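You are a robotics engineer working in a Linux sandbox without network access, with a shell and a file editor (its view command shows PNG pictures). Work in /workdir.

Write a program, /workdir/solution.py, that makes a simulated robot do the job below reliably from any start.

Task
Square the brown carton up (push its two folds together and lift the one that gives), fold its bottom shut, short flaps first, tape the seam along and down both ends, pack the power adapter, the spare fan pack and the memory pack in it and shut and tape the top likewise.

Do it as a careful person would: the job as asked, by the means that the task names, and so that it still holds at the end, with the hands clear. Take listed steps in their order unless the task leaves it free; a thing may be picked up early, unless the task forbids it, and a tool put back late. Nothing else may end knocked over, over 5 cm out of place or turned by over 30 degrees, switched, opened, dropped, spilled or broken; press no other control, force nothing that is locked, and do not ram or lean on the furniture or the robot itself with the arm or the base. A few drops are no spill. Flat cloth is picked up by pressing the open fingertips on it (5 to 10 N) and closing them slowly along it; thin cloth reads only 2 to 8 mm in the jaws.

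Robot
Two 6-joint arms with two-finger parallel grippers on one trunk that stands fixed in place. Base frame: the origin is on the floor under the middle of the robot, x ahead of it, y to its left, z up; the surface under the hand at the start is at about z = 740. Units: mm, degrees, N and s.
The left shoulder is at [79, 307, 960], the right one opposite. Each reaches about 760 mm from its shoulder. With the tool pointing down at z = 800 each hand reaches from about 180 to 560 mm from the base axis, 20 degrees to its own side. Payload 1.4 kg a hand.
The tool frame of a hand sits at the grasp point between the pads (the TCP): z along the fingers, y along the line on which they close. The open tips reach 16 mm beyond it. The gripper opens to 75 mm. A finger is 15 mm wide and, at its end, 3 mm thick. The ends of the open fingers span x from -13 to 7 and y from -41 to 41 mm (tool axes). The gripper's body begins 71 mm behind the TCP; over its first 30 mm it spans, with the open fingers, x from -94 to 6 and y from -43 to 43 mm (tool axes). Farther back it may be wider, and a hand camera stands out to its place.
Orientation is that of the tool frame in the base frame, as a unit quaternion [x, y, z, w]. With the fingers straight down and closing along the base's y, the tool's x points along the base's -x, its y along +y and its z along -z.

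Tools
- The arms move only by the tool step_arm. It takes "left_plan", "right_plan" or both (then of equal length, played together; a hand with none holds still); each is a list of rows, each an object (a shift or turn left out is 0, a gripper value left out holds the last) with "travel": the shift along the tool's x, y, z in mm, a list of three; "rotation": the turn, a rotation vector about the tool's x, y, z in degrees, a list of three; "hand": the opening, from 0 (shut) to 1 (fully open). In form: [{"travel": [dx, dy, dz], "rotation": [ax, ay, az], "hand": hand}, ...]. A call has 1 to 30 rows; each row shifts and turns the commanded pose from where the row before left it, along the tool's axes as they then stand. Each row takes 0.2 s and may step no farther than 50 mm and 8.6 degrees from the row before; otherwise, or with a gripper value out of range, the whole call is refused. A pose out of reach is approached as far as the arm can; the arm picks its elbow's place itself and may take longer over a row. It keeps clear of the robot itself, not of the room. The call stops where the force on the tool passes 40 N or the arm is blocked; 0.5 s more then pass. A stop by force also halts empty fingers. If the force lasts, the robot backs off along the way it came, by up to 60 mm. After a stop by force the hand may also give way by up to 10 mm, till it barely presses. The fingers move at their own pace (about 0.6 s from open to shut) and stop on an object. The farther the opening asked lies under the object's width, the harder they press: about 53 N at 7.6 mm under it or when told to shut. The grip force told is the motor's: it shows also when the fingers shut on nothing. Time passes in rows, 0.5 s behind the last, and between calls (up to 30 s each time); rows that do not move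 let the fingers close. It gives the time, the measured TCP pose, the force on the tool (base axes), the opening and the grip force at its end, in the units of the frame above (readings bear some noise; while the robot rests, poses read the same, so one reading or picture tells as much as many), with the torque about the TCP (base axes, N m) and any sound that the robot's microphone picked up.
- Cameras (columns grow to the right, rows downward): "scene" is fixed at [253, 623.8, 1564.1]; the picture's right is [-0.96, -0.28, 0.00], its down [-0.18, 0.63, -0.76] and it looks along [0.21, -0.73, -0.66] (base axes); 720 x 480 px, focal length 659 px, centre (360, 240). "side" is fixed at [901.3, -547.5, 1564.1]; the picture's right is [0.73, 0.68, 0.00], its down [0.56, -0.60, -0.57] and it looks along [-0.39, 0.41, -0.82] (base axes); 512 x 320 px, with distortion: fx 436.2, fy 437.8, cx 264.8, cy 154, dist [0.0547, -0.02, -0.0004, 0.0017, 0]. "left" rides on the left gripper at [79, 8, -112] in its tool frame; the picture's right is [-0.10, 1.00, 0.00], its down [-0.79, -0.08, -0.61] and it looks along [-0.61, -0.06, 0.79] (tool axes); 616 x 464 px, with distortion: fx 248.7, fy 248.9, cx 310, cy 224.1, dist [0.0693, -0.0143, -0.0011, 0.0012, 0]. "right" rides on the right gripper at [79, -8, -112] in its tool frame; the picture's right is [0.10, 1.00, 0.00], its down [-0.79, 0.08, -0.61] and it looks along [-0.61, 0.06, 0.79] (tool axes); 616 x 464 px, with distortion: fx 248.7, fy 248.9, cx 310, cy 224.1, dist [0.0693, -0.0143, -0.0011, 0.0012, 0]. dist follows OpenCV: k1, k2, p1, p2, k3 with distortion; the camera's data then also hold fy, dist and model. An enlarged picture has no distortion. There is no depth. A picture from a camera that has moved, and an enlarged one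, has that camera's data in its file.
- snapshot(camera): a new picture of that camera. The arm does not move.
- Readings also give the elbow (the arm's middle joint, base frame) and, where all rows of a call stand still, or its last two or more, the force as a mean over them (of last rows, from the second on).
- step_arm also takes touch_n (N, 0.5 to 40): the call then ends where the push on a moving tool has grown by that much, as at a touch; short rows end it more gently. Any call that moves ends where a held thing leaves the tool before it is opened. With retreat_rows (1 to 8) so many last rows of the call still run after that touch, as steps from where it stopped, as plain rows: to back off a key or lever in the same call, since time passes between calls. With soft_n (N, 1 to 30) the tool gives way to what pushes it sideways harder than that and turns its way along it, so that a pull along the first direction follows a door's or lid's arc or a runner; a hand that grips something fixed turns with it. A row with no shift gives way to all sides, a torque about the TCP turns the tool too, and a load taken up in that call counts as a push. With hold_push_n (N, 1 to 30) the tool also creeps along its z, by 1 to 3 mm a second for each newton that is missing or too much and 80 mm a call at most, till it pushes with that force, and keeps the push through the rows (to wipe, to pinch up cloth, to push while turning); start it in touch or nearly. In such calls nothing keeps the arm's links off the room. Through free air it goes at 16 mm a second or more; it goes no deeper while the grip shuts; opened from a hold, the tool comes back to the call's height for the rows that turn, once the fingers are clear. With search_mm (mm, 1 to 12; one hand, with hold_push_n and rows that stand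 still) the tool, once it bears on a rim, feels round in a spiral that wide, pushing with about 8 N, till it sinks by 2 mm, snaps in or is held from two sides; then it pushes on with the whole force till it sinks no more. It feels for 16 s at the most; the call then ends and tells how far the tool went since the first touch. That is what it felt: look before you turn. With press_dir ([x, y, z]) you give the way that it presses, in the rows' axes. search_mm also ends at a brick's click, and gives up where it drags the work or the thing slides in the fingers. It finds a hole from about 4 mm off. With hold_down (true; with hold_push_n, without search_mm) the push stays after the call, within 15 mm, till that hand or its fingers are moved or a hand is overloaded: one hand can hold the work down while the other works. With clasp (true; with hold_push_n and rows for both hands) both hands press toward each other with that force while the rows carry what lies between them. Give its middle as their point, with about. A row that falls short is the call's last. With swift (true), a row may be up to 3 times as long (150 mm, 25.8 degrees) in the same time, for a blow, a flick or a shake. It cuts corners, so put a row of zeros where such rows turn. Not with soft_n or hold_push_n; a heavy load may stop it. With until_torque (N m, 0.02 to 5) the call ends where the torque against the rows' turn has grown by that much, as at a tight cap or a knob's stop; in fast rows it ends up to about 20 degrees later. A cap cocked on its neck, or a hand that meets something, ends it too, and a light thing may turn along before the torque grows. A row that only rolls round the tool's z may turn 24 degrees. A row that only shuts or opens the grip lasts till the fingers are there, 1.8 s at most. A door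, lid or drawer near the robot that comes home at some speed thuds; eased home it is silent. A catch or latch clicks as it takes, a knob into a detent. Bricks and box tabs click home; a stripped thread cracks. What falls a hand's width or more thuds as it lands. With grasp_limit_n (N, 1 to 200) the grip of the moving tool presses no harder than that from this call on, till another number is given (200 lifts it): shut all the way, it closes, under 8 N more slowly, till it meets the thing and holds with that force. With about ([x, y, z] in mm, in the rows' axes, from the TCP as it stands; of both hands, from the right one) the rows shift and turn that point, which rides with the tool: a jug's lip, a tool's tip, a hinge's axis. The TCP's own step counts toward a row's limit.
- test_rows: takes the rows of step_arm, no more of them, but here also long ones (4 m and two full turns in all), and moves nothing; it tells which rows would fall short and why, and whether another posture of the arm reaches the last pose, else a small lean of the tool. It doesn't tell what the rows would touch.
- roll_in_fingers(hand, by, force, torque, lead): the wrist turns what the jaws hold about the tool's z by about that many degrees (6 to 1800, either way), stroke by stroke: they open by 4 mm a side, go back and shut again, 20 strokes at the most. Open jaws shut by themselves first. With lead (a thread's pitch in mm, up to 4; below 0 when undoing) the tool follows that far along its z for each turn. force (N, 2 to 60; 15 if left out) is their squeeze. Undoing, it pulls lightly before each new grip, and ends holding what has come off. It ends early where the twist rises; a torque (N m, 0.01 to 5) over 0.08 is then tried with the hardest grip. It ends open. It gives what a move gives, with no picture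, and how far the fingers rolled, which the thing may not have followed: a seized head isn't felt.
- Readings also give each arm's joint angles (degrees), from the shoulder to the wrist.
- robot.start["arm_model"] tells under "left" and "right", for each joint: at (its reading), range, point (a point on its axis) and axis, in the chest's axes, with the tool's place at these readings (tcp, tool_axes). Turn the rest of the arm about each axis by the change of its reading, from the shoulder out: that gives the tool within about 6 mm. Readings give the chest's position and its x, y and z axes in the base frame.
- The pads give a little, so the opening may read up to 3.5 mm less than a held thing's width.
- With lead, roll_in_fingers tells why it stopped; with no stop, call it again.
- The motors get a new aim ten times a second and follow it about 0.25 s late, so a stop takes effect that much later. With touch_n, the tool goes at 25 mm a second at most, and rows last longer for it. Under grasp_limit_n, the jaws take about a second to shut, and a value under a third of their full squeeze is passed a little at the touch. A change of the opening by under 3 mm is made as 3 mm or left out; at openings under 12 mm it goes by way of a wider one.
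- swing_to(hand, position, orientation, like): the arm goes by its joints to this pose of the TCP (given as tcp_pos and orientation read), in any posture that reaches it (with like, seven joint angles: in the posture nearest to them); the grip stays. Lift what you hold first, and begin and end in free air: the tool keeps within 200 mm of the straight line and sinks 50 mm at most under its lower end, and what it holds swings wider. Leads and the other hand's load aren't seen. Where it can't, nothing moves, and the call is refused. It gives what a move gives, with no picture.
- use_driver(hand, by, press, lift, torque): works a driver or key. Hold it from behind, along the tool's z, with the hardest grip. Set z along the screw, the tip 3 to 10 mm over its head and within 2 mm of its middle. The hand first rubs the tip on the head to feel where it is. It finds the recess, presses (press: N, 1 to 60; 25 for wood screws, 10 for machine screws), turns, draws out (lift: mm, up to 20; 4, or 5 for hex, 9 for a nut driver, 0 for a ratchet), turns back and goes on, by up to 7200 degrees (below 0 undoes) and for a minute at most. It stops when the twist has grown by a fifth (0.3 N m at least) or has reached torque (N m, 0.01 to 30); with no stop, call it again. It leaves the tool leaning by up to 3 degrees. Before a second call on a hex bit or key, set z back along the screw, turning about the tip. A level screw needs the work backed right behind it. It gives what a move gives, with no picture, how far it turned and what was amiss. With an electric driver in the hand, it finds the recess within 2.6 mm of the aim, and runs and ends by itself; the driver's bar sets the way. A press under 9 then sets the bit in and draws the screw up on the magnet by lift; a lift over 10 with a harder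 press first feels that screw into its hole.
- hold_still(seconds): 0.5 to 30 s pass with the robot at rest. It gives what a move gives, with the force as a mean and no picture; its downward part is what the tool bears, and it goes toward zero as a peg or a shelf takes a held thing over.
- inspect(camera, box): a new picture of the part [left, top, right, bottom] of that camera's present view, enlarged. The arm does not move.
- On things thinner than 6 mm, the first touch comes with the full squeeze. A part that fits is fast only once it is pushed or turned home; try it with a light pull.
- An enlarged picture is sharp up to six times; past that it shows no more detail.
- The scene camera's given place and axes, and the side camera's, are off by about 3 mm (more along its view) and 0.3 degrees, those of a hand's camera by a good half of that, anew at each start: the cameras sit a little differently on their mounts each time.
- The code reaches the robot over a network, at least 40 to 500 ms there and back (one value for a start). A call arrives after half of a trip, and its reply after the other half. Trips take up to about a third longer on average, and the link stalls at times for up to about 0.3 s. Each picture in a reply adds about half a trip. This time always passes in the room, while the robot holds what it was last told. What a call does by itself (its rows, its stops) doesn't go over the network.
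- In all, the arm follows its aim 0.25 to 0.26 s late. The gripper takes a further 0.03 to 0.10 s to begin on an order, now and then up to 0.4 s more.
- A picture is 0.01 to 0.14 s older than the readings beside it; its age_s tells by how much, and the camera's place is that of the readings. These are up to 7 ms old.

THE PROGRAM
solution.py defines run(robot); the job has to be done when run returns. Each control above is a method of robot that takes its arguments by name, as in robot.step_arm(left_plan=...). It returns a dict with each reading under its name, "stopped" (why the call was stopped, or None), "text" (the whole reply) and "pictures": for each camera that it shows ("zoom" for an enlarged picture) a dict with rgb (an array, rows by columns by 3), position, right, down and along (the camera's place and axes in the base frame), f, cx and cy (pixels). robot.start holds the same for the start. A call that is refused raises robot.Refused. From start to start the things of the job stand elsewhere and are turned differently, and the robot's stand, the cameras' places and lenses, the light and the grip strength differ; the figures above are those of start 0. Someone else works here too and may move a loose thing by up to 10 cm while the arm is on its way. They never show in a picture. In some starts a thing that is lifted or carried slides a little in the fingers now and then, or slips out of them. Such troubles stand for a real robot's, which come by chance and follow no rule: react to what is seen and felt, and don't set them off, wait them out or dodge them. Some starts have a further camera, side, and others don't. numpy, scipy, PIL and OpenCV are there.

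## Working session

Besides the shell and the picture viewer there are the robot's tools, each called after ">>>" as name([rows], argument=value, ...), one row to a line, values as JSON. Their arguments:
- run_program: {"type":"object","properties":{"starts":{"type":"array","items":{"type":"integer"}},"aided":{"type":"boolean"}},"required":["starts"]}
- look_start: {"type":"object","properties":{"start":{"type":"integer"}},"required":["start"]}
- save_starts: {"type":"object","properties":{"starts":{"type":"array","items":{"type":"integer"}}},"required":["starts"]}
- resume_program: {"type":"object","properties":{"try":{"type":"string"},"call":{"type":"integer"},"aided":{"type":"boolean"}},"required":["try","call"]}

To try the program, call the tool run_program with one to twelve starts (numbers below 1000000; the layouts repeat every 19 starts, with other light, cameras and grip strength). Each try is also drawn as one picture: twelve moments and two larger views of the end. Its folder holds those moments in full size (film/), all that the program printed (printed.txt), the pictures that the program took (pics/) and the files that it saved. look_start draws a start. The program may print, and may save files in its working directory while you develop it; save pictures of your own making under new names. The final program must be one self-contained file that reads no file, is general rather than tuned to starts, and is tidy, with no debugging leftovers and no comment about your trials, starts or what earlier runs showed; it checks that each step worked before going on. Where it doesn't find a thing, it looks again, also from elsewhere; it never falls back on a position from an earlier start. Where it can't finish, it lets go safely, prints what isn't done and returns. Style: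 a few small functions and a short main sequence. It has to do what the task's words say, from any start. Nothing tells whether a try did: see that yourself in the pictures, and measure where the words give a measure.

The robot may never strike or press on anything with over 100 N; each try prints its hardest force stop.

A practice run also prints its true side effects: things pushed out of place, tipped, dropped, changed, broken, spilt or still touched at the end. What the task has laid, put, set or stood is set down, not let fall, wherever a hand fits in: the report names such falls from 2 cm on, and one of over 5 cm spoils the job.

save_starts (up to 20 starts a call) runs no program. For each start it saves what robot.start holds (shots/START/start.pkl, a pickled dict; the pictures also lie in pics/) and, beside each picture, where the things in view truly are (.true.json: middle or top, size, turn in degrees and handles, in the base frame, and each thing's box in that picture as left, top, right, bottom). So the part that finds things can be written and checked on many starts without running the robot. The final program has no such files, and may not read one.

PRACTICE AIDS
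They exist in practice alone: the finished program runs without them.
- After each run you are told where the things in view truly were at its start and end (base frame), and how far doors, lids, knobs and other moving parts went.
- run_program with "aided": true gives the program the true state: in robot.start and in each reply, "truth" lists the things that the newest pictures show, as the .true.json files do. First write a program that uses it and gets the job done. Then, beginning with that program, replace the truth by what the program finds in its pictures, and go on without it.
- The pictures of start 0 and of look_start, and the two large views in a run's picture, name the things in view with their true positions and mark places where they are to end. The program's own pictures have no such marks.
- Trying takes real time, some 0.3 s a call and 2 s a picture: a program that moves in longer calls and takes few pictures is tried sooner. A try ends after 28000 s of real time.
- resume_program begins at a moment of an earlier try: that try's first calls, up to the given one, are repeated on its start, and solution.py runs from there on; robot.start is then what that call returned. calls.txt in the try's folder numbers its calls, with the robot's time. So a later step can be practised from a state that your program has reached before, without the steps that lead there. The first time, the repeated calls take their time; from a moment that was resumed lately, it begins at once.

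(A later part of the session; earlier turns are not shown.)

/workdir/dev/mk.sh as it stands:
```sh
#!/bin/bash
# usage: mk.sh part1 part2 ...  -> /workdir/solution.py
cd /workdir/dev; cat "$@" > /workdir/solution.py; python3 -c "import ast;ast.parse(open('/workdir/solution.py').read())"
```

```bash
cd /workdir && ls -la src dev && wc -l src/*.py && cat mk.sh && cat src/a_geo.py
```

```text
dev:
total 264
drwxr-xr-x 2 agent agent 4096 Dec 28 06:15 .
drwxr-xr-x 9 agent agent 4096 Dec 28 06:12 ..
-rw-r--r-- 1 agent agent 1820 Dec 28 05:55 an.py
-rw-r--r-- 1 agent agent  644 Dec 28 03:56 body.py
-rw-r--r-- 1 agent agent 1484 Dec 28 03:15 cam.py
-rw-r--r-- 1 agent agent 3457 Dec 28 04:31 cart.py
-rw-r--r-- 1 agent agent 4591 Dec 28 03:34 core.py
-rw-r--r-- 1 agent agent 3531 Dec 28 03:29 dbg.py
-rw-r--r-- 1 agent agent 2029 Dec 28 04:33 dry.py
-rw-r--r-- 1 agent agent 1088 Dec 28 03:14 e1.py
-rw-r--r-- 1 agent agent 1558 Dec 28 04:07 e10.py
-rw-r--r-- 1 agent agent 1501 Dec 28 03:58 e11.py
-rw-r--r-- 1 agent agent 1782 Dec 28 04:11 e12.py
-rw-r--r-- 1 agent agent 1033 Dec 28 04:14 e13.py
-rw-r--r-- 1 agent agent 2167 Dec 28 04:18 e14.py
-rw-r--r-- 1 agent agent  996 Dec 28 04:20 e15.py
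-rw-r--r-- 1 agent agent 2290 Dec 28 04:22 e16.py
-rw-r--r-- 1 agent agent  964 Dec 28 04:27 e17.py
-rw-r--r-- 1 agent agent 2665 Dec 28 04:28 e18.py
-rw-r--r-- 1 agent agent 2129 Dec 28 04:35 e19.py
-rw-r--r-- 1 agent agent  366 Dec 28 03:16 e2.py
-rw-r--r-- 1 agent agent 2510 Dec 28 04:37 e20.py
-rw-r--r-- 1 agent agent 1996 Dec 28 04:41 e21.py
-rw-r--r-- 1 agent agent 2021 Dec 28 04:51 e22.py
-rw-r--r-- 1 agent agent  777 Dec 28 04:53 e23.py
-rw-r--r-- 1 agent agent 1498 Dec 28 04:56 e24.py
-rw-r--r-- 1 agent agent 1138 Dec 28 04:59 e25.py
-rw-r--r-- 1 agent agent 1095 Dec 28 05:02 e26.py
-rw-r--r-- 1 agent agent  699 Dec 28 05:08 e27.py
-rw-r--r-- 1 agent agent  590 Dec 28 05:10 e28.py
-rw-r--r-- 1 agent agent  687 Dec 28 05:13 e29.py
-rw-r--r-- 1 agent agent 1302 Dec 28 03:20 e3.py
-rw-r--r-- 1 agent agent 1597 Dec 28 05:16 e30.py
-rw-r--r-- 1 agent agent  606 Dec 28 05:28 e31.py
-rw-r--r-- 1 agent agent  423 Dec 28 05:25 e32.py
-rw-r--r-- 1 agent agent 2182 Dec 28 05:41 e33.py
-rw-r--r-- 1 agent agent 1389 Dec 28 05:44 e34.py
-rw-r--r-- 1 agent agent 1216 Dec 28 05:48 e35.py
-rw-r--r-- 1 agent agent 1441 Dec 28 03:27 e4.py
-rw-r--r-- 1 agent agent 2115 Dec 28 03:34 e5.py
-rw-r--r-- 1 agent agent 1182 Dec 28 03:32 e6.py
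-rw-r--r-- 1 agent agent 1178 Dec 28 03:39 e7.py
-rw-r--r-- 1 agent agent  975 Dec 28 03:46 e8.py
-rw-r--r-- 1 agent agent 1367 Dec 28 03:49 e9.py
-rw-r--r-- 1 agent agent 2199 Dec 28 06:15 fake.py
-rw-r--r-- 1 agent agent 2078 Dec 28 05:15 geom.py
-rw-r--r-- 1 agent agent 3516 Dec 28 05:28 gunx.py
-rw-r--r-- 1 agent agent  542 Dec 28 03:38 layouts.py
-rw-r--r-- 1 agent agent 1407 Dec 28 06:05 lib.py
-rwxr-xr-x 1 agent agent  189 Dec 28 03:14 mk.sh
-rw-r--r-- 1 agent agent 3480 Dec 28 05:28 motion.py
-rw-r--r-- 1 agent agent 2522 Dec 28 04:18 plan.py
-rw-r--r-- 1 agent agent 1316 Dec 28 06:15 replay.py
-rw-r--r-- 1 agent agent 1166 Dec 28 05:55 t.py
-rw-r--r-- 1 agent agent 2322 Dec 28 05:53 t2.py
-rw-r--r-- 1 agent agent 3124 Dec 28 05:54 t3.py
-rw-r--r-- 1 agent agent 2748 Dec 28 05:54 t4.py
-rw-r--r-- 1 agent agent 1312 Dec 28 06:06 t5.py
-rw-r--r-- 1 agent agent 1147 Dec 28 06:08 t6.py
-rw-r--r-- 1 agent agent  447 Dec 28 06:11 t7.py
-rw-r--r-- 1 agent agent  671 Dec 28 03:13 t_ik.py
-rw-r--r-- 1 agent agent 8364 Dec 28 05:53 vis.py
-rw-r--r-- 1 agent agent  282 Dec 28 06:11 x1.py

src:
total 68
drwxr-xr-x 2 agent agent  4096 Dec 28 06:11 .
drwxr-xr-x 9 agent agent  4096 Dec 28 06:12 ..
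-rw-r--r-- 1 agent agent  7408 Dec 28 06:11 a_geo.py
-rw-r--r-- 1 agent agent  8979 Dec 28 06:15 b_rig.py
-rw-r--r-- 1 agent agent 15262 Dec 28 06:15 c_vision.py
-rw-r--r-- 1 agent agent  6471 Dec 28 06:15 d_cell.py
-rw-r--r-- 1 agent agent  4917 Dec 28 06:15 e_look.py
-rw-r--r-- 1 agent agent  7146 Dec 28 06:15 z_dbg.py
  205 src/a_geo.py
  204 src/b_rig.py
  318 src/c_vision.py
  115 src/d_cell.py
  110 src/e_look.py
  115 src/z_dbg.py
 1067 total
#!/bin/bash
# mk.sh [extra.py]: final program, or with the debug part and an extra file
cd /workdir/src; cat [a-x]_*.py > /workdir/solution.py
if [ -n "$1" ]; then cat z_dbg.py /workdir/dev/$1 >> /workdir/solution.py; fi
python3 -c "import ast;ast.parse(open('/workdir/solution.py').read())"
"""Squares a flat carton up, shuts and tapes its bottom, packs three things in it, and shuts and tapes its top.

Lengths are in mm, angles in degrees, forces in N. A pose is a 4 x 4 matrix in the base frame.
The carton's frame has X along the seam toward the robot's left, Y toward the front wall and Z toward the flaps in work.
"""
import collections
import heapq
import itertools
import math

import cv2
import numpy as np
from scipy.spatial.distance import cdist
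from scipy.spatial.transform import Rotation


class Trouble(Exception):
    """A step did not work."""


# ---------------------------------------------------------------- geometry

X, Y, Z = np.eye(3)
CORNERS = np.array(list(itertools.product((-1.0, 1.0), repeat=3)))


def sin(degrees):
    return np.sin(np.radians(degrees))


def cos(degrees):
    return np.cos(np.radians(degrees))


def angle(y, x):
    return np.degrees(np.arctan2(y, x))


def unit(v):
    return np.asarray(v, float) / np.linalg.norm(v)


def rot(axis, degrees):
    """Rotation about an axis; a stack of them for an array of angles."""
    K = np.cross(np.eye(3), unit(axis))
    a = np.asarray(degrees, float)[..., None, None]
    return np.eye(3) + sin(a) * K + (1 - cos(a)) * (K @ K)


def rotvec(R):
    return Rotation.from_matrix(R).as_rotvec(degrees=True)


def from_rotvec(v):
    return Rotation.from_rotvec(np.array(v, float), degrees=True).as_matrix()


def pose(p=(0, 0, 0), R=np.eye(3)):
    T = np.zeros(np.broadcast_shapes(np.shape(p)[:-1], R.shape[:-2]) + (4, 4))
    T[..., :3, :3], T[..., :3, 3], T[..., 3, 3] = R, p, 1
    return T


def flat_pose(x, y, z, yaw):
    return pose(np.stack(np.broadcast_arrays(x, y, z), -1), rot(Z, yaw))


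def heading(T):
    return angle(T[1, 0], T[0, 0])


def raised(T, height):
    return pose((0, 0, height)) @ T


def inv(T):
    return np.linalg.inv(T)


def apply(T, points):
    points = np.asarray(points, float)
    if points.ndim == 1:
        return T[..., :3, :3] @ points + T[..., :3, 3]
    return points @ np.swapaxes(T[..., :3, :3], -1, -2) + T[..., None, :3, 3]


def between(A, B, t):
    return pose(A[:3, 3] + t * (B[:3, 3] - A[:3, 3]), A[:3, :3] @ from_rotvec(t * rotvec(A[:3, :3].T @ B[:3, :3])))


def nudged(T, change):
    """T, shifted by change[:3] and turned about its own origin by change[3:6]."""
    return pose(T[:3, 3] + change[:3], from_rotvec(change[3:6]) @ T[:3, :3])


def nudge_between(A, B):
    return np.r_[B[:3, 3] - A[:3, 3], rotvec(B[:3, :3] @ A[:3, :3].T)]


def aim(z, x):
    """Tool axes with the fingers along z and the camera's side as near to x as may be."""
    z = unit(z)
    x = unit(np.asarray(x, float) - z * np.dot(x, z))
    return np.column_stack([x, np.cross(z, x), z])


def tip_at(p, R):
    """Tool pose that puts the finger tips at p."""
    return pose(p, R) @ pose((0, 0, -16))


def block(low, high):
    return np.where(CORNERS < 0, low, high).astype(float)


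def drum(x, y, radius, low, high, sides=24):
    a = np.arange(sides) * 360 / sides
    return np.array([(x + radius * cos(b), y + radius * sin(b), z) for b in a for z in (low, high)])


def box_around(T, points):
    """The box with the axes of T that holds these points of T's frame: its pose and half its size."""
    low, high = np.min(points, 0), np.max(points, 0)
    return T @ pose((low + high) / 2), (high - low) / 2


def box_gap(points, box):
    """Distance of points from a box, below zero inside it."""
    d = np.abs(apply(inv(box[0]), points)) - box[1]
    return np.linalg.norm(np.maximum(d, 0), axis=-1) + np.minimum(d.max(-1), 0)


# ---------------------------------------------------------------- the arms

SIDE = {'left': 1.0, 'right': -1.0}
OTHER = {'left': 'right', 'right': 'left'}
LIMITS = np.array([[-148, 173], [-88, 118], [24, 175], [-88, 88], [2, 178], [-118, 118]], float)
STIFFNESS = np.array([80e3, 80e3, 80e3, 10e3, 10e3, 10e3])
LEVERS = np.array([7, 7, 6, 4, 3, 2])
NUDGES = np.array(list(itertools.product(range(-60, 61, 5), range(-60, 61, 5), range(-60, 61, 10))))
DOWN = aim(-Z, -X)
BEAM = block((-130, -480, 780), (160, 480, 850))
POLE = block((-110, -60, 780), (50, 60, 1700))


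def mount(hand):
    return np.array([60, 300 * SIDE[hand], 960])


def link_frames(hand, q):
    """Frames of the arm's links, from the shoulder to the tool, at joint angles q."""
    s, q = -SIDE[hand], np.moveaxis(q, -1, 0)
    T, frames = pose(mount(hand), rot(Z, s * q[0])), []
    for shift, axis, turn in (((20, 0, 0), Y, q[1]), ((0, 0, 264), Y, q[2]), ((-60, 0, 245), Y, q[3]),
                              ((0, 0, 74), X, s * (q[4] - 90)), ((0, 0, 35.3), Z, s * q[5]), ((44, 0, 131), Z, 0)):
        T = T @ pose(shift, rot(axis, turn))
        frames.append(T)
    return frames


def joints_for(hand, T):
    """Elbow-up joint angles for tool poses. Beyond the arm's length the elbow's angle falls below its limit."""
    s = -SIDE[hand]
    w = np.moveaxis(apply(T, (-44, 0, -166.3)) - mount(hand), -1, 0)
    yaw = angle(w[1], w[0])
    R = rot(Z, -yaw) @ T[..., :3, :3]
    swing = -np.degrees(np.arcsin(np.clip(R[..., 1, 2], -1, 1)))
    pitch = (angle(R[..., 0, 2], R[..., 2, 2]) + 45) % 360 - 45
    r, z = np.hypot(w[0], w[1]) - 20 - 74 * sin(pitch), w[2] - 74 * cos(pitch)
    upper, fore = 264.0, math.hypot(60, 245)
    reach = (r * r + z * z - upper ** 2 - fore ** 2) / (2 * upper * fore)
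    bend = np.degrees(np.arccos(np.clip(reach, -1, 1))) - 100 * np.maximum(reach - 1, 0)
    shoulder = angle(r, z) - angle(fore * sin(bend), upper + fore * cos(bend))
    elbow = bend + angle(60, 245)
    return np.stack([s * yaw, shoulder, elbow, pitch - shoulder - elbow, s * swing + 90, s * angle(R[..., 1, 0], R[..., 1, 1])], -1)


def joint_margin(q):
    return np.minimum(q - LIMITS[:, 0], LIMITS[:, 1] - q).min(-1)


def joint_torques(hand, q, point, force, torque=0.0):
    """Torques (N mm) at the joints from a force at a point of the tool."""
    s, f = -SIDE[hand], link_frames(hand, q)
    axes = [s * Z, f[0][:3, 1], f[1][:3, 1], f[2][:3, 1], s * f[3][:3, 0], s * f[4][:3, 2]]
    origins = [mount(hand)] + [T[:3, 3] for T in f[:5]]
    return np.array([a @ (np.cross(point - o, force) + torque) for a, o in zip(axes, origins)])


def hand_parts(hand, width):
    """Corners of the convex parts of a hand in its tool frame: the fingers, the body and the camera."""
    w = width / 2
    finger = np.array([(-4, w, 16), (4, w, 16), (-4, w + 3, 16), (4, w + 3, 16), (-16, w, -5), (-16, w + 6, -5), (6, w + 8, -5),
                       (-45, w + 8, -30), (6, w + 15, -30), (-84, w, -64), (-84, w + 12, -64), (6, w, -64), (6, w + 26, -62)])
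    camera = np.array([79, 8 * SIDE[hand], -112]) + 17 * CORNERS
    return [finger, finger * (1, -1, 1), block((-94, -48, -101), (6, 48, -66)), camera]


def arm_balls(hand, q, width, load=np.zeros((0, 3))):
    """Middles and radii of balls that cover the arm from the elbow on, with what the hand holds."""
    f = link_frames(hand, q)
    skin = np.vstack(hand_parts(hand, width) + [load, [(-44, y, z) for y in (-48, 48) for z in (-66, -101)], [(-94, 0, -85), (35, 0, -120)]])
    groups = ((f[5], skin, 0), (f[5], [(-44, 0, -125), (-44, 0, -165)], 38), (f[2], [(0, 0, 74), (0, 0, 37), (0, 0, 0)], 48),
              (f[1], [(-60, 0, z) for z in range(0, 220, 50)], 42))
    return np.concatenate([apply(T, p) for T, p, _ in groups], -2), np.concatenate([[r] * len(p) for _, p, r in groups])
```

```bash
cd /workdir && cat src/b_rig.py
```

```text
# ---------------------------------------------------------------- moving

class Arm:
    """One arm. Its poses are true ones: the errors of its readings, as far as the pictures have shown them, are taken off.

    The errors are the offsets of its joints (6), the lean (2) and shift (3) of its foot, and the seat of its camera (6)."""

    SPREAD = (0.6, 0.7, 0.6, 2.5, 1.2, 2.5, 0.4, 0.5, 3, 3, 3, 1.5, 1.5, 1.5, 0.2, 0.2, 0.2)
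    PLAY = np.r_[0.15, 0.15, 0.15, 0.3, 0.3, 0.6, np.zeros(11)]

    def __init__(self, cell, name):
        self.cell, self.name = cell, name
        self.errors = np.r_[0, 1.0, 0.4, 0, 0, 0, 0, -1.1, np.zeros(9)]
        self.foot = self.foot_for(self.errors)
        self.held, self.hold = None, None
        self.follow_reading()

    def foot_for(self, errors):
        home, lean = pose((340, 280 * SIDE[self.name], 960), DOWN), pose(R=from_rotvec((errors[6], errors[7], 0)))
        bent = lean @ link_frames(self.name, joints_for(self.name, home) + errors[:6])[-1]
        return pose(errors[8:11] + home[:3, 3] - bent[:3, 3]) @ lean

    def correct(self, change):
        self.errors = self.errors + change
        self.foot = self.foot_for(self.errors)

    def camera(self, given, errors):
        """True pose of the hand's camera, from the one given with its picture."""
        tool = self.foot_for(errors) @ link_frames(self.name, self.q + errors[:6])[-1]
        return tool @ nudged(inv(self.reading) @ given, errors[11:])

    def joints(self, T):
        return joints_for(self.name, inv(self.foot) @ T) - self.errors[:6]

    def tool(self, q):
        return self.foot @ link_frames(self.name, q + self.errors[:6])[-1]

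    @property
    def reading(self):
        last = self.cell.last
        return pose(last[self.name + '_tcp_pos'], Rotation.from_quat(last[self.name + '_orientation']).as_matrix())

    @property
    def q(self):
        return joints_for(self.name, self.reading)

    @property
    def place(self):
        return self.tool(self.q)

    @property
    def aim(self):
        return self.tool(self.order)

    @property
    def tip(self):
        return apply(self.place, (0, 0, 16))

    @property
    def width(self):
        return self.cell.last[self.name + '_gripper_width']

    @property
    def force(self):
        return np.array(self.cell.last[self.name + '_wrist_force'])

    @property
    def other(self):
        return self.cell.arms[OTHER[self.name]]

    def give(self, q, force, point):
        """How far the soft joints give way to a force at a point of the tool."""
        at = apply(link_frames(self.name, q)[-1], point)
        return np.degrees(joint_torques(self.name, q, at, np.asarray(force, float)) / STIFFNESS)

    def sag(self, q):
        if self.held is None:
            return np.zeros(6)
        return self.give(q, -self.held.weight * Z, apply(inv(self.hold), self.held.middle))

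    def pushing(self, T, force, point=(0, 0, 0)):
        """The aim with which the tool, held up at T, pushes with this force."""
        q = self.joints(T)
        return self.tool(q + self.give(q, force, point))

    def follow_reading(self):
        self.sent, self.order = self.reading, self.q + self.sag(self.q)

    def rows(self, path, width):
        if joint_margin(path).min() < 0:
            raise Trouble(f'the {self.name} hand cannot reach its aim')
        rows = []
        for q in path:
            T = link_frames(self.name, q - self.sag(q))[-1]
            step = inv(self.sent) @ T
            rows.append({'travel': step[:3, 3].tolist(), 'rotation': rotvec(step[:3, :3]).tolist()})
            self.sent, self.order = T, q
        if width is not None:
            rows[0]['hand'] = float(np.clip(width / 75, 0, 1))
        return rows

    def move(self, *poses, width=None, **options):
        return self.cell.move({self: poses}, widths={self: width}, **options)

    def stay(self, rows=3, width=None, **options):
        return self.cell.play({self: np.tile(self.order, (rows, 1))}, {self: width}, **options)

    def go(self, T, width=None):
        """Go to T by a free way."""
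        self.cell.play({self: paced(self, route(self, self.joints(T)))}, {self: width})

    def settle(self, T, tolerance=1.5):
        """Make up for the joints' friction in free air."""
        for _ in range(3):
            miss = T[:3, 3] - self.place[:3, 3]
            if not tolerance < np.linalg.norm(miss) < 15:
                break
            self.move(pose(0.8 * miss) @ self.aim)

    def hold_down(self, force):
        self.stay(15, hold_push_n=force, press_dir=(self.reading[:3, :3].T @ -Z).tolist(), hold_down=True)

    def lift_off(self, *poses):
        """Leave a hold_down. The robot has shifted the aim by itself; the force tells by how much."""
        wrench = np.r_[self.force, 1000 * np.array(self.cell.last[self.name + '_torque'])]
        self.order = self.q - np.degrees(joint_torques(self.name, self.q, self.reading[:3, 3], wrench[:3], wrench[3:]) / STIFFNESS)
        self.sent = link_frames(self.name, self.order)[-1]
        self.move(*poses)
        self.follow_reading()

    def balls(self, q, width=None):
        load = np.zeros((0, 3)) if self.held is None else apply(inv(self.hold), self.held.skin())
        middles, radii = arm_balls(self.name, q + self.errors[:6], self.width if width is None else width, load)
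        return apply(self.foot, middles), radii

    def clearance(self, q, width=None, boxes=None):
        """Least distance from things, from the other arm and from its own upper arm, at these joint angles."""
        middles, radii = self.balls(q, width)
        others, their_radii = self.other.balls(self.other.q)
        gaps = [box_gap(middles, box) for box in (self.cell.obstacles() if boxes is None else boxes)]
        gaps.append((cdist(middles.reshape(-1, 3), others) - their_radii - 15).min(1).reshape(middles.shape[:-1]))
        upper = apply(link_frames(self.name, q)[0], [(0, 0, z) for z in range(-50, 151, 50)])
        gaps.append(np.linalg.norm(middles[..., None, :] - upper[..., None, :, :], axis=-1).min(-1) - 52)
        return (np.min(gaps, 0) - radii).min(-1)

    def eased(self, T, point=(0, 0, 16), margin=12.0):
        """T, turned about a point of the tool as little as the reach asks."""
        if joint_margin(self.joints(T)) >= margin:
            return T
        choices = pose(apply(T, point), from_rotvec(NUDGES) @ T[:3, :3]) @ pose(-np.asarray(point, float))
        return choices[np.argmin(np.linalg.norm(NUDGES, axis=1) + 10 * np.maximum(margin - joint_margin(self.joints(choices)), 0))]


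def route(arm, goal):
    """Corners of a way through the joint angles that keeps clear of things; an A* search that tests its edges late."""
    ends = np.array([arm.order, goal])
    lifted = [raised(T, up) @ pose((0, 0, -back)) for T in arm.tool(ends) for up, back in ((60, 0), (130, 0), (0, 70), (70, 70))]
    dice = arm.cell.dice
    spots = ends[0] + dice.random((500, 1)) * (goal - ends[0]) + dice.normal(size=(500, 6)) * (20, 25, 30, 30, 25, 30)
    spots = np.vstack([arm.joints(np.array(lifted)), spots])
    spots = spots[joint_margin(spots) > 3]
    boxes = arm.cell.obstacles()
    spots = np.vstack([ends, spots[arm.clearance(spots, boxes=boxes) > 30][:70]])
    length, end_gaps = cdist(spots * LEVERS, spots * LEVERS), arm.clearance(ends, boxes=boxes)

    def lack(a, b):
        q = np.linspace(spots[a], spots[b], int(length[a, b] / 15) + 2)
        needed = np.minimum(28, (end_gaps - 2 + 0.15 * cdist(q * LEVERS, ends * LEVERS)).min(1))
        return np.maximum(needed - arm.clearance(q, boxes=boxes), 0).max()

    queue, done = [(0.0, 0.0, (0,), True)], set()
    while True:
        _, cost, way, tested = heapq.heappop(queue)
        if way[-1] in done:
            continue
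        if not tested:
            cost += 40 * lack(*way[-2:])
            heapq.heappush(queue, (cost + length[way[-1], 1], cost, way, True))
        elif way[-1] != 1:
            done.add(way[-1])
            for k, leg in enumerate(length[way[-1]] + 20):
                heapq.heappush(queue, (cost + leg + length[k, 1], cost + leg, way + (k,), False))
        elif max(map(lack, way, way[1:])) > 20:
            raise Trouble(f'the {arm.name} hand has no free way')
        else:
            return spots[list(way)]


def paced(arm, corners):
    """Joint angles, row by row, along a way, with a short halt at each corner."""
    path = []
    for a, b in zip(corners, corners[1:]):
        share = np.linspace(0, 1, 40)
        T = arm.tool(a + share[:, None] * (b - a))
        rows = np.r_[0, np.cumsum(rows_between(T[:-1], T[1:], 32, 7))]
        path += [a + s * (b - a) for s in np.interp(np.linspace(0, rows[-1], int(rows[-1]) + 2)[1:], rows, share)] + [b]


def rows_between(A, B, step, turn):
    gap = inv(A) @ B
    return np.maximum(np.linalg.norm(gap[..., :3, 3], axis=-1) / step, np.linalg.norm(rotvec(gap[..., :3, :3]), axis=-1) / turn)
```

```bash
cd /workdir && cat src/c_vision.py
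```

```text
# ---------------------------------------------------------------- pictures

class SceneCamera:
    name, SPREAD, PLAY = 'scene', (3, 3, 4, 0.3, 0.3, 0.3), np.full(6, 0.03)

    def __init__(self):
        self.errors = np.zeros(6)

    def correct(self, change):
        self.errors = self.errors + change

    @staticmethod
    def camera(given, errors):
        return nudged(given, errors)


class View:
    """A picture without lens distortion, and which of its pixels are free of the robot and of other things."""

    def __init__(self, eye, picture):
        axes = np.column_stack([picture['right'], picture['down'], picture['along']])
        self.eye, self.given = eye, pose(picture['position'], Rotation.from_matrix(axes).as_matrix())
        self.place = eye.camera(self.given, eye.errors)
        self.f = np.array([picture['f'], picture.get('fy', picture['f'])], float)
        self.centre = np.array([picture['cx'], picture['cy']]) - 0.5
        height, width = picture['rgb'].shape[:2]
        K = np.array([[self.f[0], 0, self.centre[0]], [0, self.f[1], self.centre[1]], [0, 0, 1]])
        u, v = cv2.initUndistortRectifyMap(K, np.array(picture.get('dist', np.zeros(5))), None, K, (width, height), cv2.CV_32FC1)
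        self.rgb = cv2.GaussianBlur(cv2.remap(picture['rgb'].astype(np.float32), u, v, cv2.INTER_LINEAR), (0, 0), 0.7)
        self.inside = ((u > 1) & (v > 1) & (u < width - 2) & (v < height - 2)).astype(np.float32)
        self.free, self.ground = self.inside.copy(), np.median(self.rgb, (0, 1))

    def pixels(self, local):
        return local[..., :2] / np.maximum(local[..., 2:], 5.0) * self.f + self.centre

    def project(self, points):
        return self.pixels(apply(inv(self.place), points))

    def hide(self, corners, spread):
        """Mark what a convex thing covers as not seen."""
        local = apply(inv(self.place), corners)
        if local[:, 2].max() > 20:
            hull = cv2.convexHull(np.clip(self.pixels(local), -5000, 5000).astype(np.int32))
            cv2.fillConvexPoly(self.free, hull, 0)
            cv2.polylines(self.free, [hull], True, 0, 2 * spread + 1)

    def hide_arm(self, arm):
        for part in hand_parts(arm.name, arm.width)[:3 if arm is self.eye else 4]:
            self.hide(apply(arm.place, part), 5)
        frames = link_frames(arm.name, arm.q)
        spine = [mount(arm.name), *(apply(frames[k], p) for k, p in ((0, (0, 0, 0)), (1, (0, 0, 0)), (1, (-60, 0, 0)), (2, (0, 0, 0)),
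                                                                     (3, (0, 0, 0)), (5, (-44, 0, -135))))]
        for a, b in zip(spine, spine[1:]):
            for middle in apply(inv(self.place), np.linspace(a, b, 8)):
                if middle[2] > 40 and arm is not self.eye:
                    cv2.circle(self.free, np.int32(self.pixels(middle)).tolist(), int(58 * self.f[0] / middle[2]), 0, -1)
        if arm is self.eye:
            self.free[int(self.centre[1] + 0.3 * self.f[1]):] = 0

    def tint(self):
        """Logarithms of red, green and blue against the board's."""
        return np.moveaxis(np.log((self.rgb + 8) / (self.ground + 8)).astype(np.float32), -1, 0)


def sample(image, pixels):
    flat = np.asarray(pixels, np.float32).reshape(-1, pixels.shape[-2], 2)
    return cv2.remap(image, flat[..., 0], flat[..., 1], cv2.INTER_LINEAR).reshape(pixels.shape[:-1] + image.shape[2:])


def commonest(colours):
    logs = np.log(colours + 8)
    logs -= 0.8 * logs.mean(1, keepdims=True)
    alike = cdist(logs, logs) < 0.06
    return np.median(colours[alike[alike.sum(1).argmax()]], 0)


def ramp(value, low, high):
    return np.clip((value - low) / (high - low), 0, 1).astype(np.float32)


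# Each of these gives how much each pixel looks like a part of the thing, and how much like that thing alone.

def carton_colours(view):
    r, _, b = np.moveaxis(view.rgb, -1, 0)
    brown = ramp((r - b) / (r + b + 12), -0.04, 0.3)
    return brown, brown


def gun_colours(view):
    r, g, _ = np.moveaxis(view.rgb, -1, 0)
    return carton_colours(view)[0], ramp((r - g) / (r + g + 12), 0.17, 0.3)


def board_colours(view):
    _, g, b = view.tint()
    grey = ramp(b + 3 * (b - g), -0.8, 0.25)
    return grey, 0.25 * grey


def black_colours(view):
    r, g, b = view.tint()
    dark = ramp(-np.maximum(np.maximum(r, g), b), 0.15, 1.0)
    return dark, dark


def printed_colours(view, ink):
    r, g, b = view.tint()
    return np.maximum(ink, np.maximum(ramp(r + g + b, 0.2, 1.4), ramp(r - b, 0.04, 0.25))), ink


def blue_colours(view):
    r, g, b = view.tint()
    return printed_colours(view, ramp(np.minimum(b - r, 2.5 * (b - g)), 0.1, 0.6))


def green_colours(view):
    r, g, b = view.tint()
    return printed_colours(view, ramp(np.minimum(g - r, g - b), 0.05, 0.3))


def outline(view, parts, spacing=3.5):
    """Points on the outline of convex parts (corners in the camera's frame), as shares between two corners, with outward normals."""
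    hulls, ends, shares, normals, first = [], [np.zeros((0, 2), int)], [np.zeros(0)], [np.zeros((0, 2))], 0
    for corners in parts:
        if corners[:, 2].min() > 15:
            pixels = view.pixels(corners)
            order = cv2.convexHull(pixels.astype(np.float32), returnPoints=False)[:, 0]
            sides = np.roll(pixels[order], -1, 0) - pixels[order]
            lengths = np.linalg.norm(sides, axis=1) + 1e-9
            outward = sides[:, ::-1] * (1, -1) / lengths[:, None]
            run = np.r_[0, np.cumsum(np.minimum(lengths, 600))]
            at = np.arange(spacing / 2, run[-1], spacing)
            k = np.searchsorted(run, at) - 1
            hulls.append((outward, (pixels[order] * outward).sum(1)))
            ends.append(first + np.c_[order[k], np.roll(order, -1)[k]])
            shares.append((at - run[k]) / np.diff(run)[k])
            normals.append(outward[k])
        first += len(corners)
    ends, shares, normals = np.vstack(ends), np.concatenate(shares)[:, None], np.vstack(normals)
    pixels = outline_pixels(view, parts, ends, shares)
    keep = (pixels > 2).all(1) & (pixels < np.array(view.free.shape[::-1]) - 3).all(1)
    for (outward, limits), out in itertools.product(hulls, (0.3, 2.0, 5.0)):
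        keep &= ((pixels + out * normals) @ outward.T - limits).max(1) > 0
    return ends[keep], shares[keep], normals[keep]


def outline_pixels(view, parts, ends, shares):
    corners = np.vstack(parts)
    return view.pixels(corners[ends[:, 0]] * (1 - shares) + corners[ends[:, 1]] * shares)


def edges_near(view, likeness, pixels, normals, reach):
    """Along each normal: how far off the thing's edge is, and how clear it is (below 0 where it is hidden)."""
    steps = np.arange(-reach - 4, reach + 4.1, 0.5)
    lines = pixels[:, None] + steps[:, None] * normals[:, None]
    kernel = np.r_[np.linspace(0.5, 1, 8), 0, -np.linspace(1, 0.5, 8)][None] / 6
    drop = cv2.filter2D(sample(likeness, lines), -1, kernel)[:, 8:-8]
    clear = cv2.erode(sample(view.free, lines), np.ones((1, 13)))[:, 8:-8] > 0.99
    steps = steps[8:-8]
    peaks = clear & (drop >= np.roll(drop, 1, 1)) & (drop >= np.roll(drop, -1, 1))
    peaks[:, [0, -1]] = False
    score = np.where(peaks, drop * (1 - 0.5 * (steps / reach) ** 2), 0)
    best = np.clip(score.argmax(1), 1, len(steps) - 2)
    a, b, c = (drop[np.arange(len(best)), best + k] for k in (-1, 0, 1))
    offset = steps[best] + np.clip(0.25 * (a - c) / np.minimum(a - 2 * b + c, -1e-6), -0.25, 0.25)
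    return offset, np.where(clear[:, len(steps) // 2], np.where(score.max(1) > 0, b, 0), -1)


Fit = collections.namedtuple('Fit', 'change covariance share count')


def fit_outline(view, likeness, shape, expected):
    """Find the change x, of expected covariance, at which the parts shape(x) match the picture."""
    prior, x = inv(expected), np.zeros(len(expected))
    for reach in (28, 22, 16, 12, 9, 6, 4, 4):
        parts = shape(x)
        ends, shares, normals = outline(view, parts)
        if len(ends) < 8:
            return Fit(x, expected, 0.0, 0)
        pixels = outline_pixels(view, parts, ends, shares)
        J = np.column_stack([((outline_pixels(view, shape(x + 0.05 * e), ends, shares) - pixels) * normals).sum(1) / 0.05
                             for e in np.eye(len(x))])
        offset, clearness = edges_near(view, likeness, pixels, normals, reach)
        trust, step = ramp(clearness, 0.1, 0.4), np.zeros(len(x))
        for scale in reach * np.array([0.6, 0.4, 0.3, 0.2, 0.2]):
            miss = offset - J @ step
            weight = trust / (1 + (miss / scale) ** 2) ** 2 / (1.3 + 0.35 * reach) ** 2
            information = J.T @ (J * weight[:, None]) + prior
            step = np.linalg.solve(information, J.T @ (weight * offset) - prior @ x)
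        x = x + step
    count = int(((np.abs(miss) < 2.0) & (trust > 0.3)).sum())
    return Fit(x, inv(information), count / max((clearness >= 0).sum(), 1), count)


def likely_places(view, thing, middle, reach, cell_size=4):
    """The best few places for a thing: its outline is slid over the picture as that falls on the level of its middle."""
    likeness, mark = thing.colours(view)
    steps = np.arange(-reach - thing.radius - 30, reach + thing.radius + 30, cell_size)
    grid = middle[:3, 3] + np.stack(np.broadcast_arrays(steps[None], steps[:, None], 0), -1)
    pixels = view.project(grid)
    free = sample(view.free, pixels) * (apply(inv(view.place), grid)[..., 2] > 30)
    evidence, marked = ((sample(image, pixels) * free).astype(np.float32) for image in (likeness - 0.5, mark))
    distance = np.linalg.norm(grid - middle[:3, 3], axis=-1)
    allowed = thing.cell.on_board(grid, -30) & (distance < reach)
    turns, scores = [nudged(middle, np.r_[np.zeros(5), yaw]) for yaw in thing.yaws], []
    for T in turns:
        stamp = np.zeros((int(2 * thing.radius + 120) // cell_size | 1,) * 2, np.float32)
        for part in thing.parts():
            rays = apply(T, part) - view.place[:3, 3]
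            shadow = view.place[:3, 3] + rays * (middle[2, 3] - view.place[2, 3]) / np.minimum(rays[:, 2:], -20) - middle[:3, 3]
            cv2.fillConvexPoly(stamp, cv2.convexHull(np.int32(np.round(shadow[:, :2] / cell_size + len(stamp) // 2))), 1)
        inner, outer = stamp - cv2.erode(stamp, np.ones((7, 7))), cv2.dilate(stamp, np.ones((7, 7))) - stamp
        edged = cv2.filter2D(evidence, -1, inner / inner.sum() - outer / outer.sum(), borderType=0)
        filled = cv2.filter2D(marked, -1, stamp / stamp.sum(), borderType=0)
        scores.append(np.where(allowed & (filled > 0.08), edged + filled - 0.03 * distance / reach, -1))
    scores, places = np.array(scores), []
    while len(places) < 4 and scores.max() > 0.15:
        k, row, column = np.unravel_index(scores.argmax(), scores.shape)
        places.append(pose(grid[row, column], turns[k][:3, :3]))
        scores[max(k - 1, 0):k + 2, max(row - 6, 0):row + 7, max(column - 6, 0):column + 7] = -1
    return places


# ---------------------------------------------------------------- the things

class Thing:
    """A thing with the corners of its convex parts in its own frame. Its place is None while it is not known."""

    def __init__(self, cell, name, colours, shape, yaws, weight=0.0, middle=(0, 0, 0)):
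        self.cell, self.name, self.colours, self.shape, self.yaws = cell, name, colours, shape, yaws
        self.weight, self.middle = weight, middle
        self.place, self.values = None, np.zeros(0)

    def parts(self, values=None):
        return self.shape

    def skin(self):
        return np.vstack([part[::len(part) // 16 + 1] for part in self.parts()])

    @property
    def radius(self):
        return np.linalg.norm(self.skin(), axis=1).max()

    def box(self):
        return box_around(self.place, self.skin())

    def matches(self, fit):
        return fit.share > (0.55 if self is self.cell.board else 0.7) and fit.count > 22

    def correct(self, change):
        if self.place is not None:
            self.place, self.values = nudged(self.place, change), self.values + change[6:]


class Carton(Thing):
    """Its values are the skew (0 when square) and the angles of the flaps: left, right, front, back at +Z, then at -Z."""

    def __init__(self, cell):
        super().__init__(cell, 'carton', carton_colours, None, range(-36, 37, 6))
        self.values = np.r_[88.0, np.zeros(8)]

    def parts(self, values=None):
        skew, *flaps = self.values if values is None else values
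        across, parts = np.array([sin(skew), cos(skew), 0]), []
        for k, (middle, way, length, height) in enumerate(((110 * X, across, 75, 41.5), (-110 * X, -across, 75, 41.5),
                                                           (75 * across, -X, 110, 45.5), (-75 * across, X, 110, 45.5))):
            out = np.array([way[1], -way[0], 0])
            middle = middle + 1.75 * out
            parts.append(middle + CORNERS @ np.array([length * way, 1.75 * out, height * Z]))
            for up, fold in ((Z, flaps[k]), (-Z, flaps[k + 4])):
                along, face = cos(fold) * up - sin(fold) * out, cos(fold) * out + sin(fold) * up
                parts.append(middle + height * up + 38 * along + CORNERS @ np.array([(length - 2) * way, 1.75 * face, 38 * along]))
        return parts


class Belief:
    """A Kalman filter over the errors of arms and cameras and the places of things."""

    def __init__(self):
        self.spans, self.covariance = {}, np.zeros((0, 0))

    def reset(self, item, spread):
        if item not in self.spans:
            self.spans[item] = len(self.covariance) + np.arange(len(spread))
            self.covariance = np.pad(self.covariance, (0, len(spread)))
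        self.covariance[self.spans[item]] = self.covariance[:, self.spans[item]] = 0
        self.loosen(item, spread)

    def loosen(self, item, spread):
        span = self.spans[item][:len(spread)]
        self.covariance[span, span] += np.square(spread)

    def link(self, view, thing, place):
        """How a thing's look in a picture hangs on all that is estimated, and the covariance to expect of that look."""
        eye = view.eye
        J = np.column_stack([nudge_between(place, view.place @ inv(eye.camera(view.given, eye.errors + 0.01 * e)) @ place) / 0.01
                             for e in np.eye(len(eye.errors))])
        A = np.zeros((len(self.spans[thing]), len(self.covariance)))
        A[:, self.spans[thing]], A[:6, self.spans[eye]] = np.eye(len(A)), J
        expected = A @ self.covariance @ A.T + 1e-4 * np.eye(len(A))
        expected[:6, :6] += J * eye.PLAY ** 2 @ J.T
        return A, expected

    def fit(self, view, thing, place):
        def shape(x):
            T = inv(view.place) @ nudged(place, x)
            return [apply(T, part) for part in thing.parts(thing.values + x[6:])]
        return fit_outline(view, thing.colours(view)[0], shape, self.link(view, thing, place)[1])

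    def update(self, view, thing, fit):
        A, expected = self.link(view, thing, thing.place)
        gain = self.covariance @ A.T @ inv(expected)
        self.covariance -= gain @ (expected - fit.covariance) @ gain.T
        for item, span in self.spans.items():
            item.correct(gain[span] @ fit.change)
        view.place = view.eye.camera(view.given, view.eye.errors)
```

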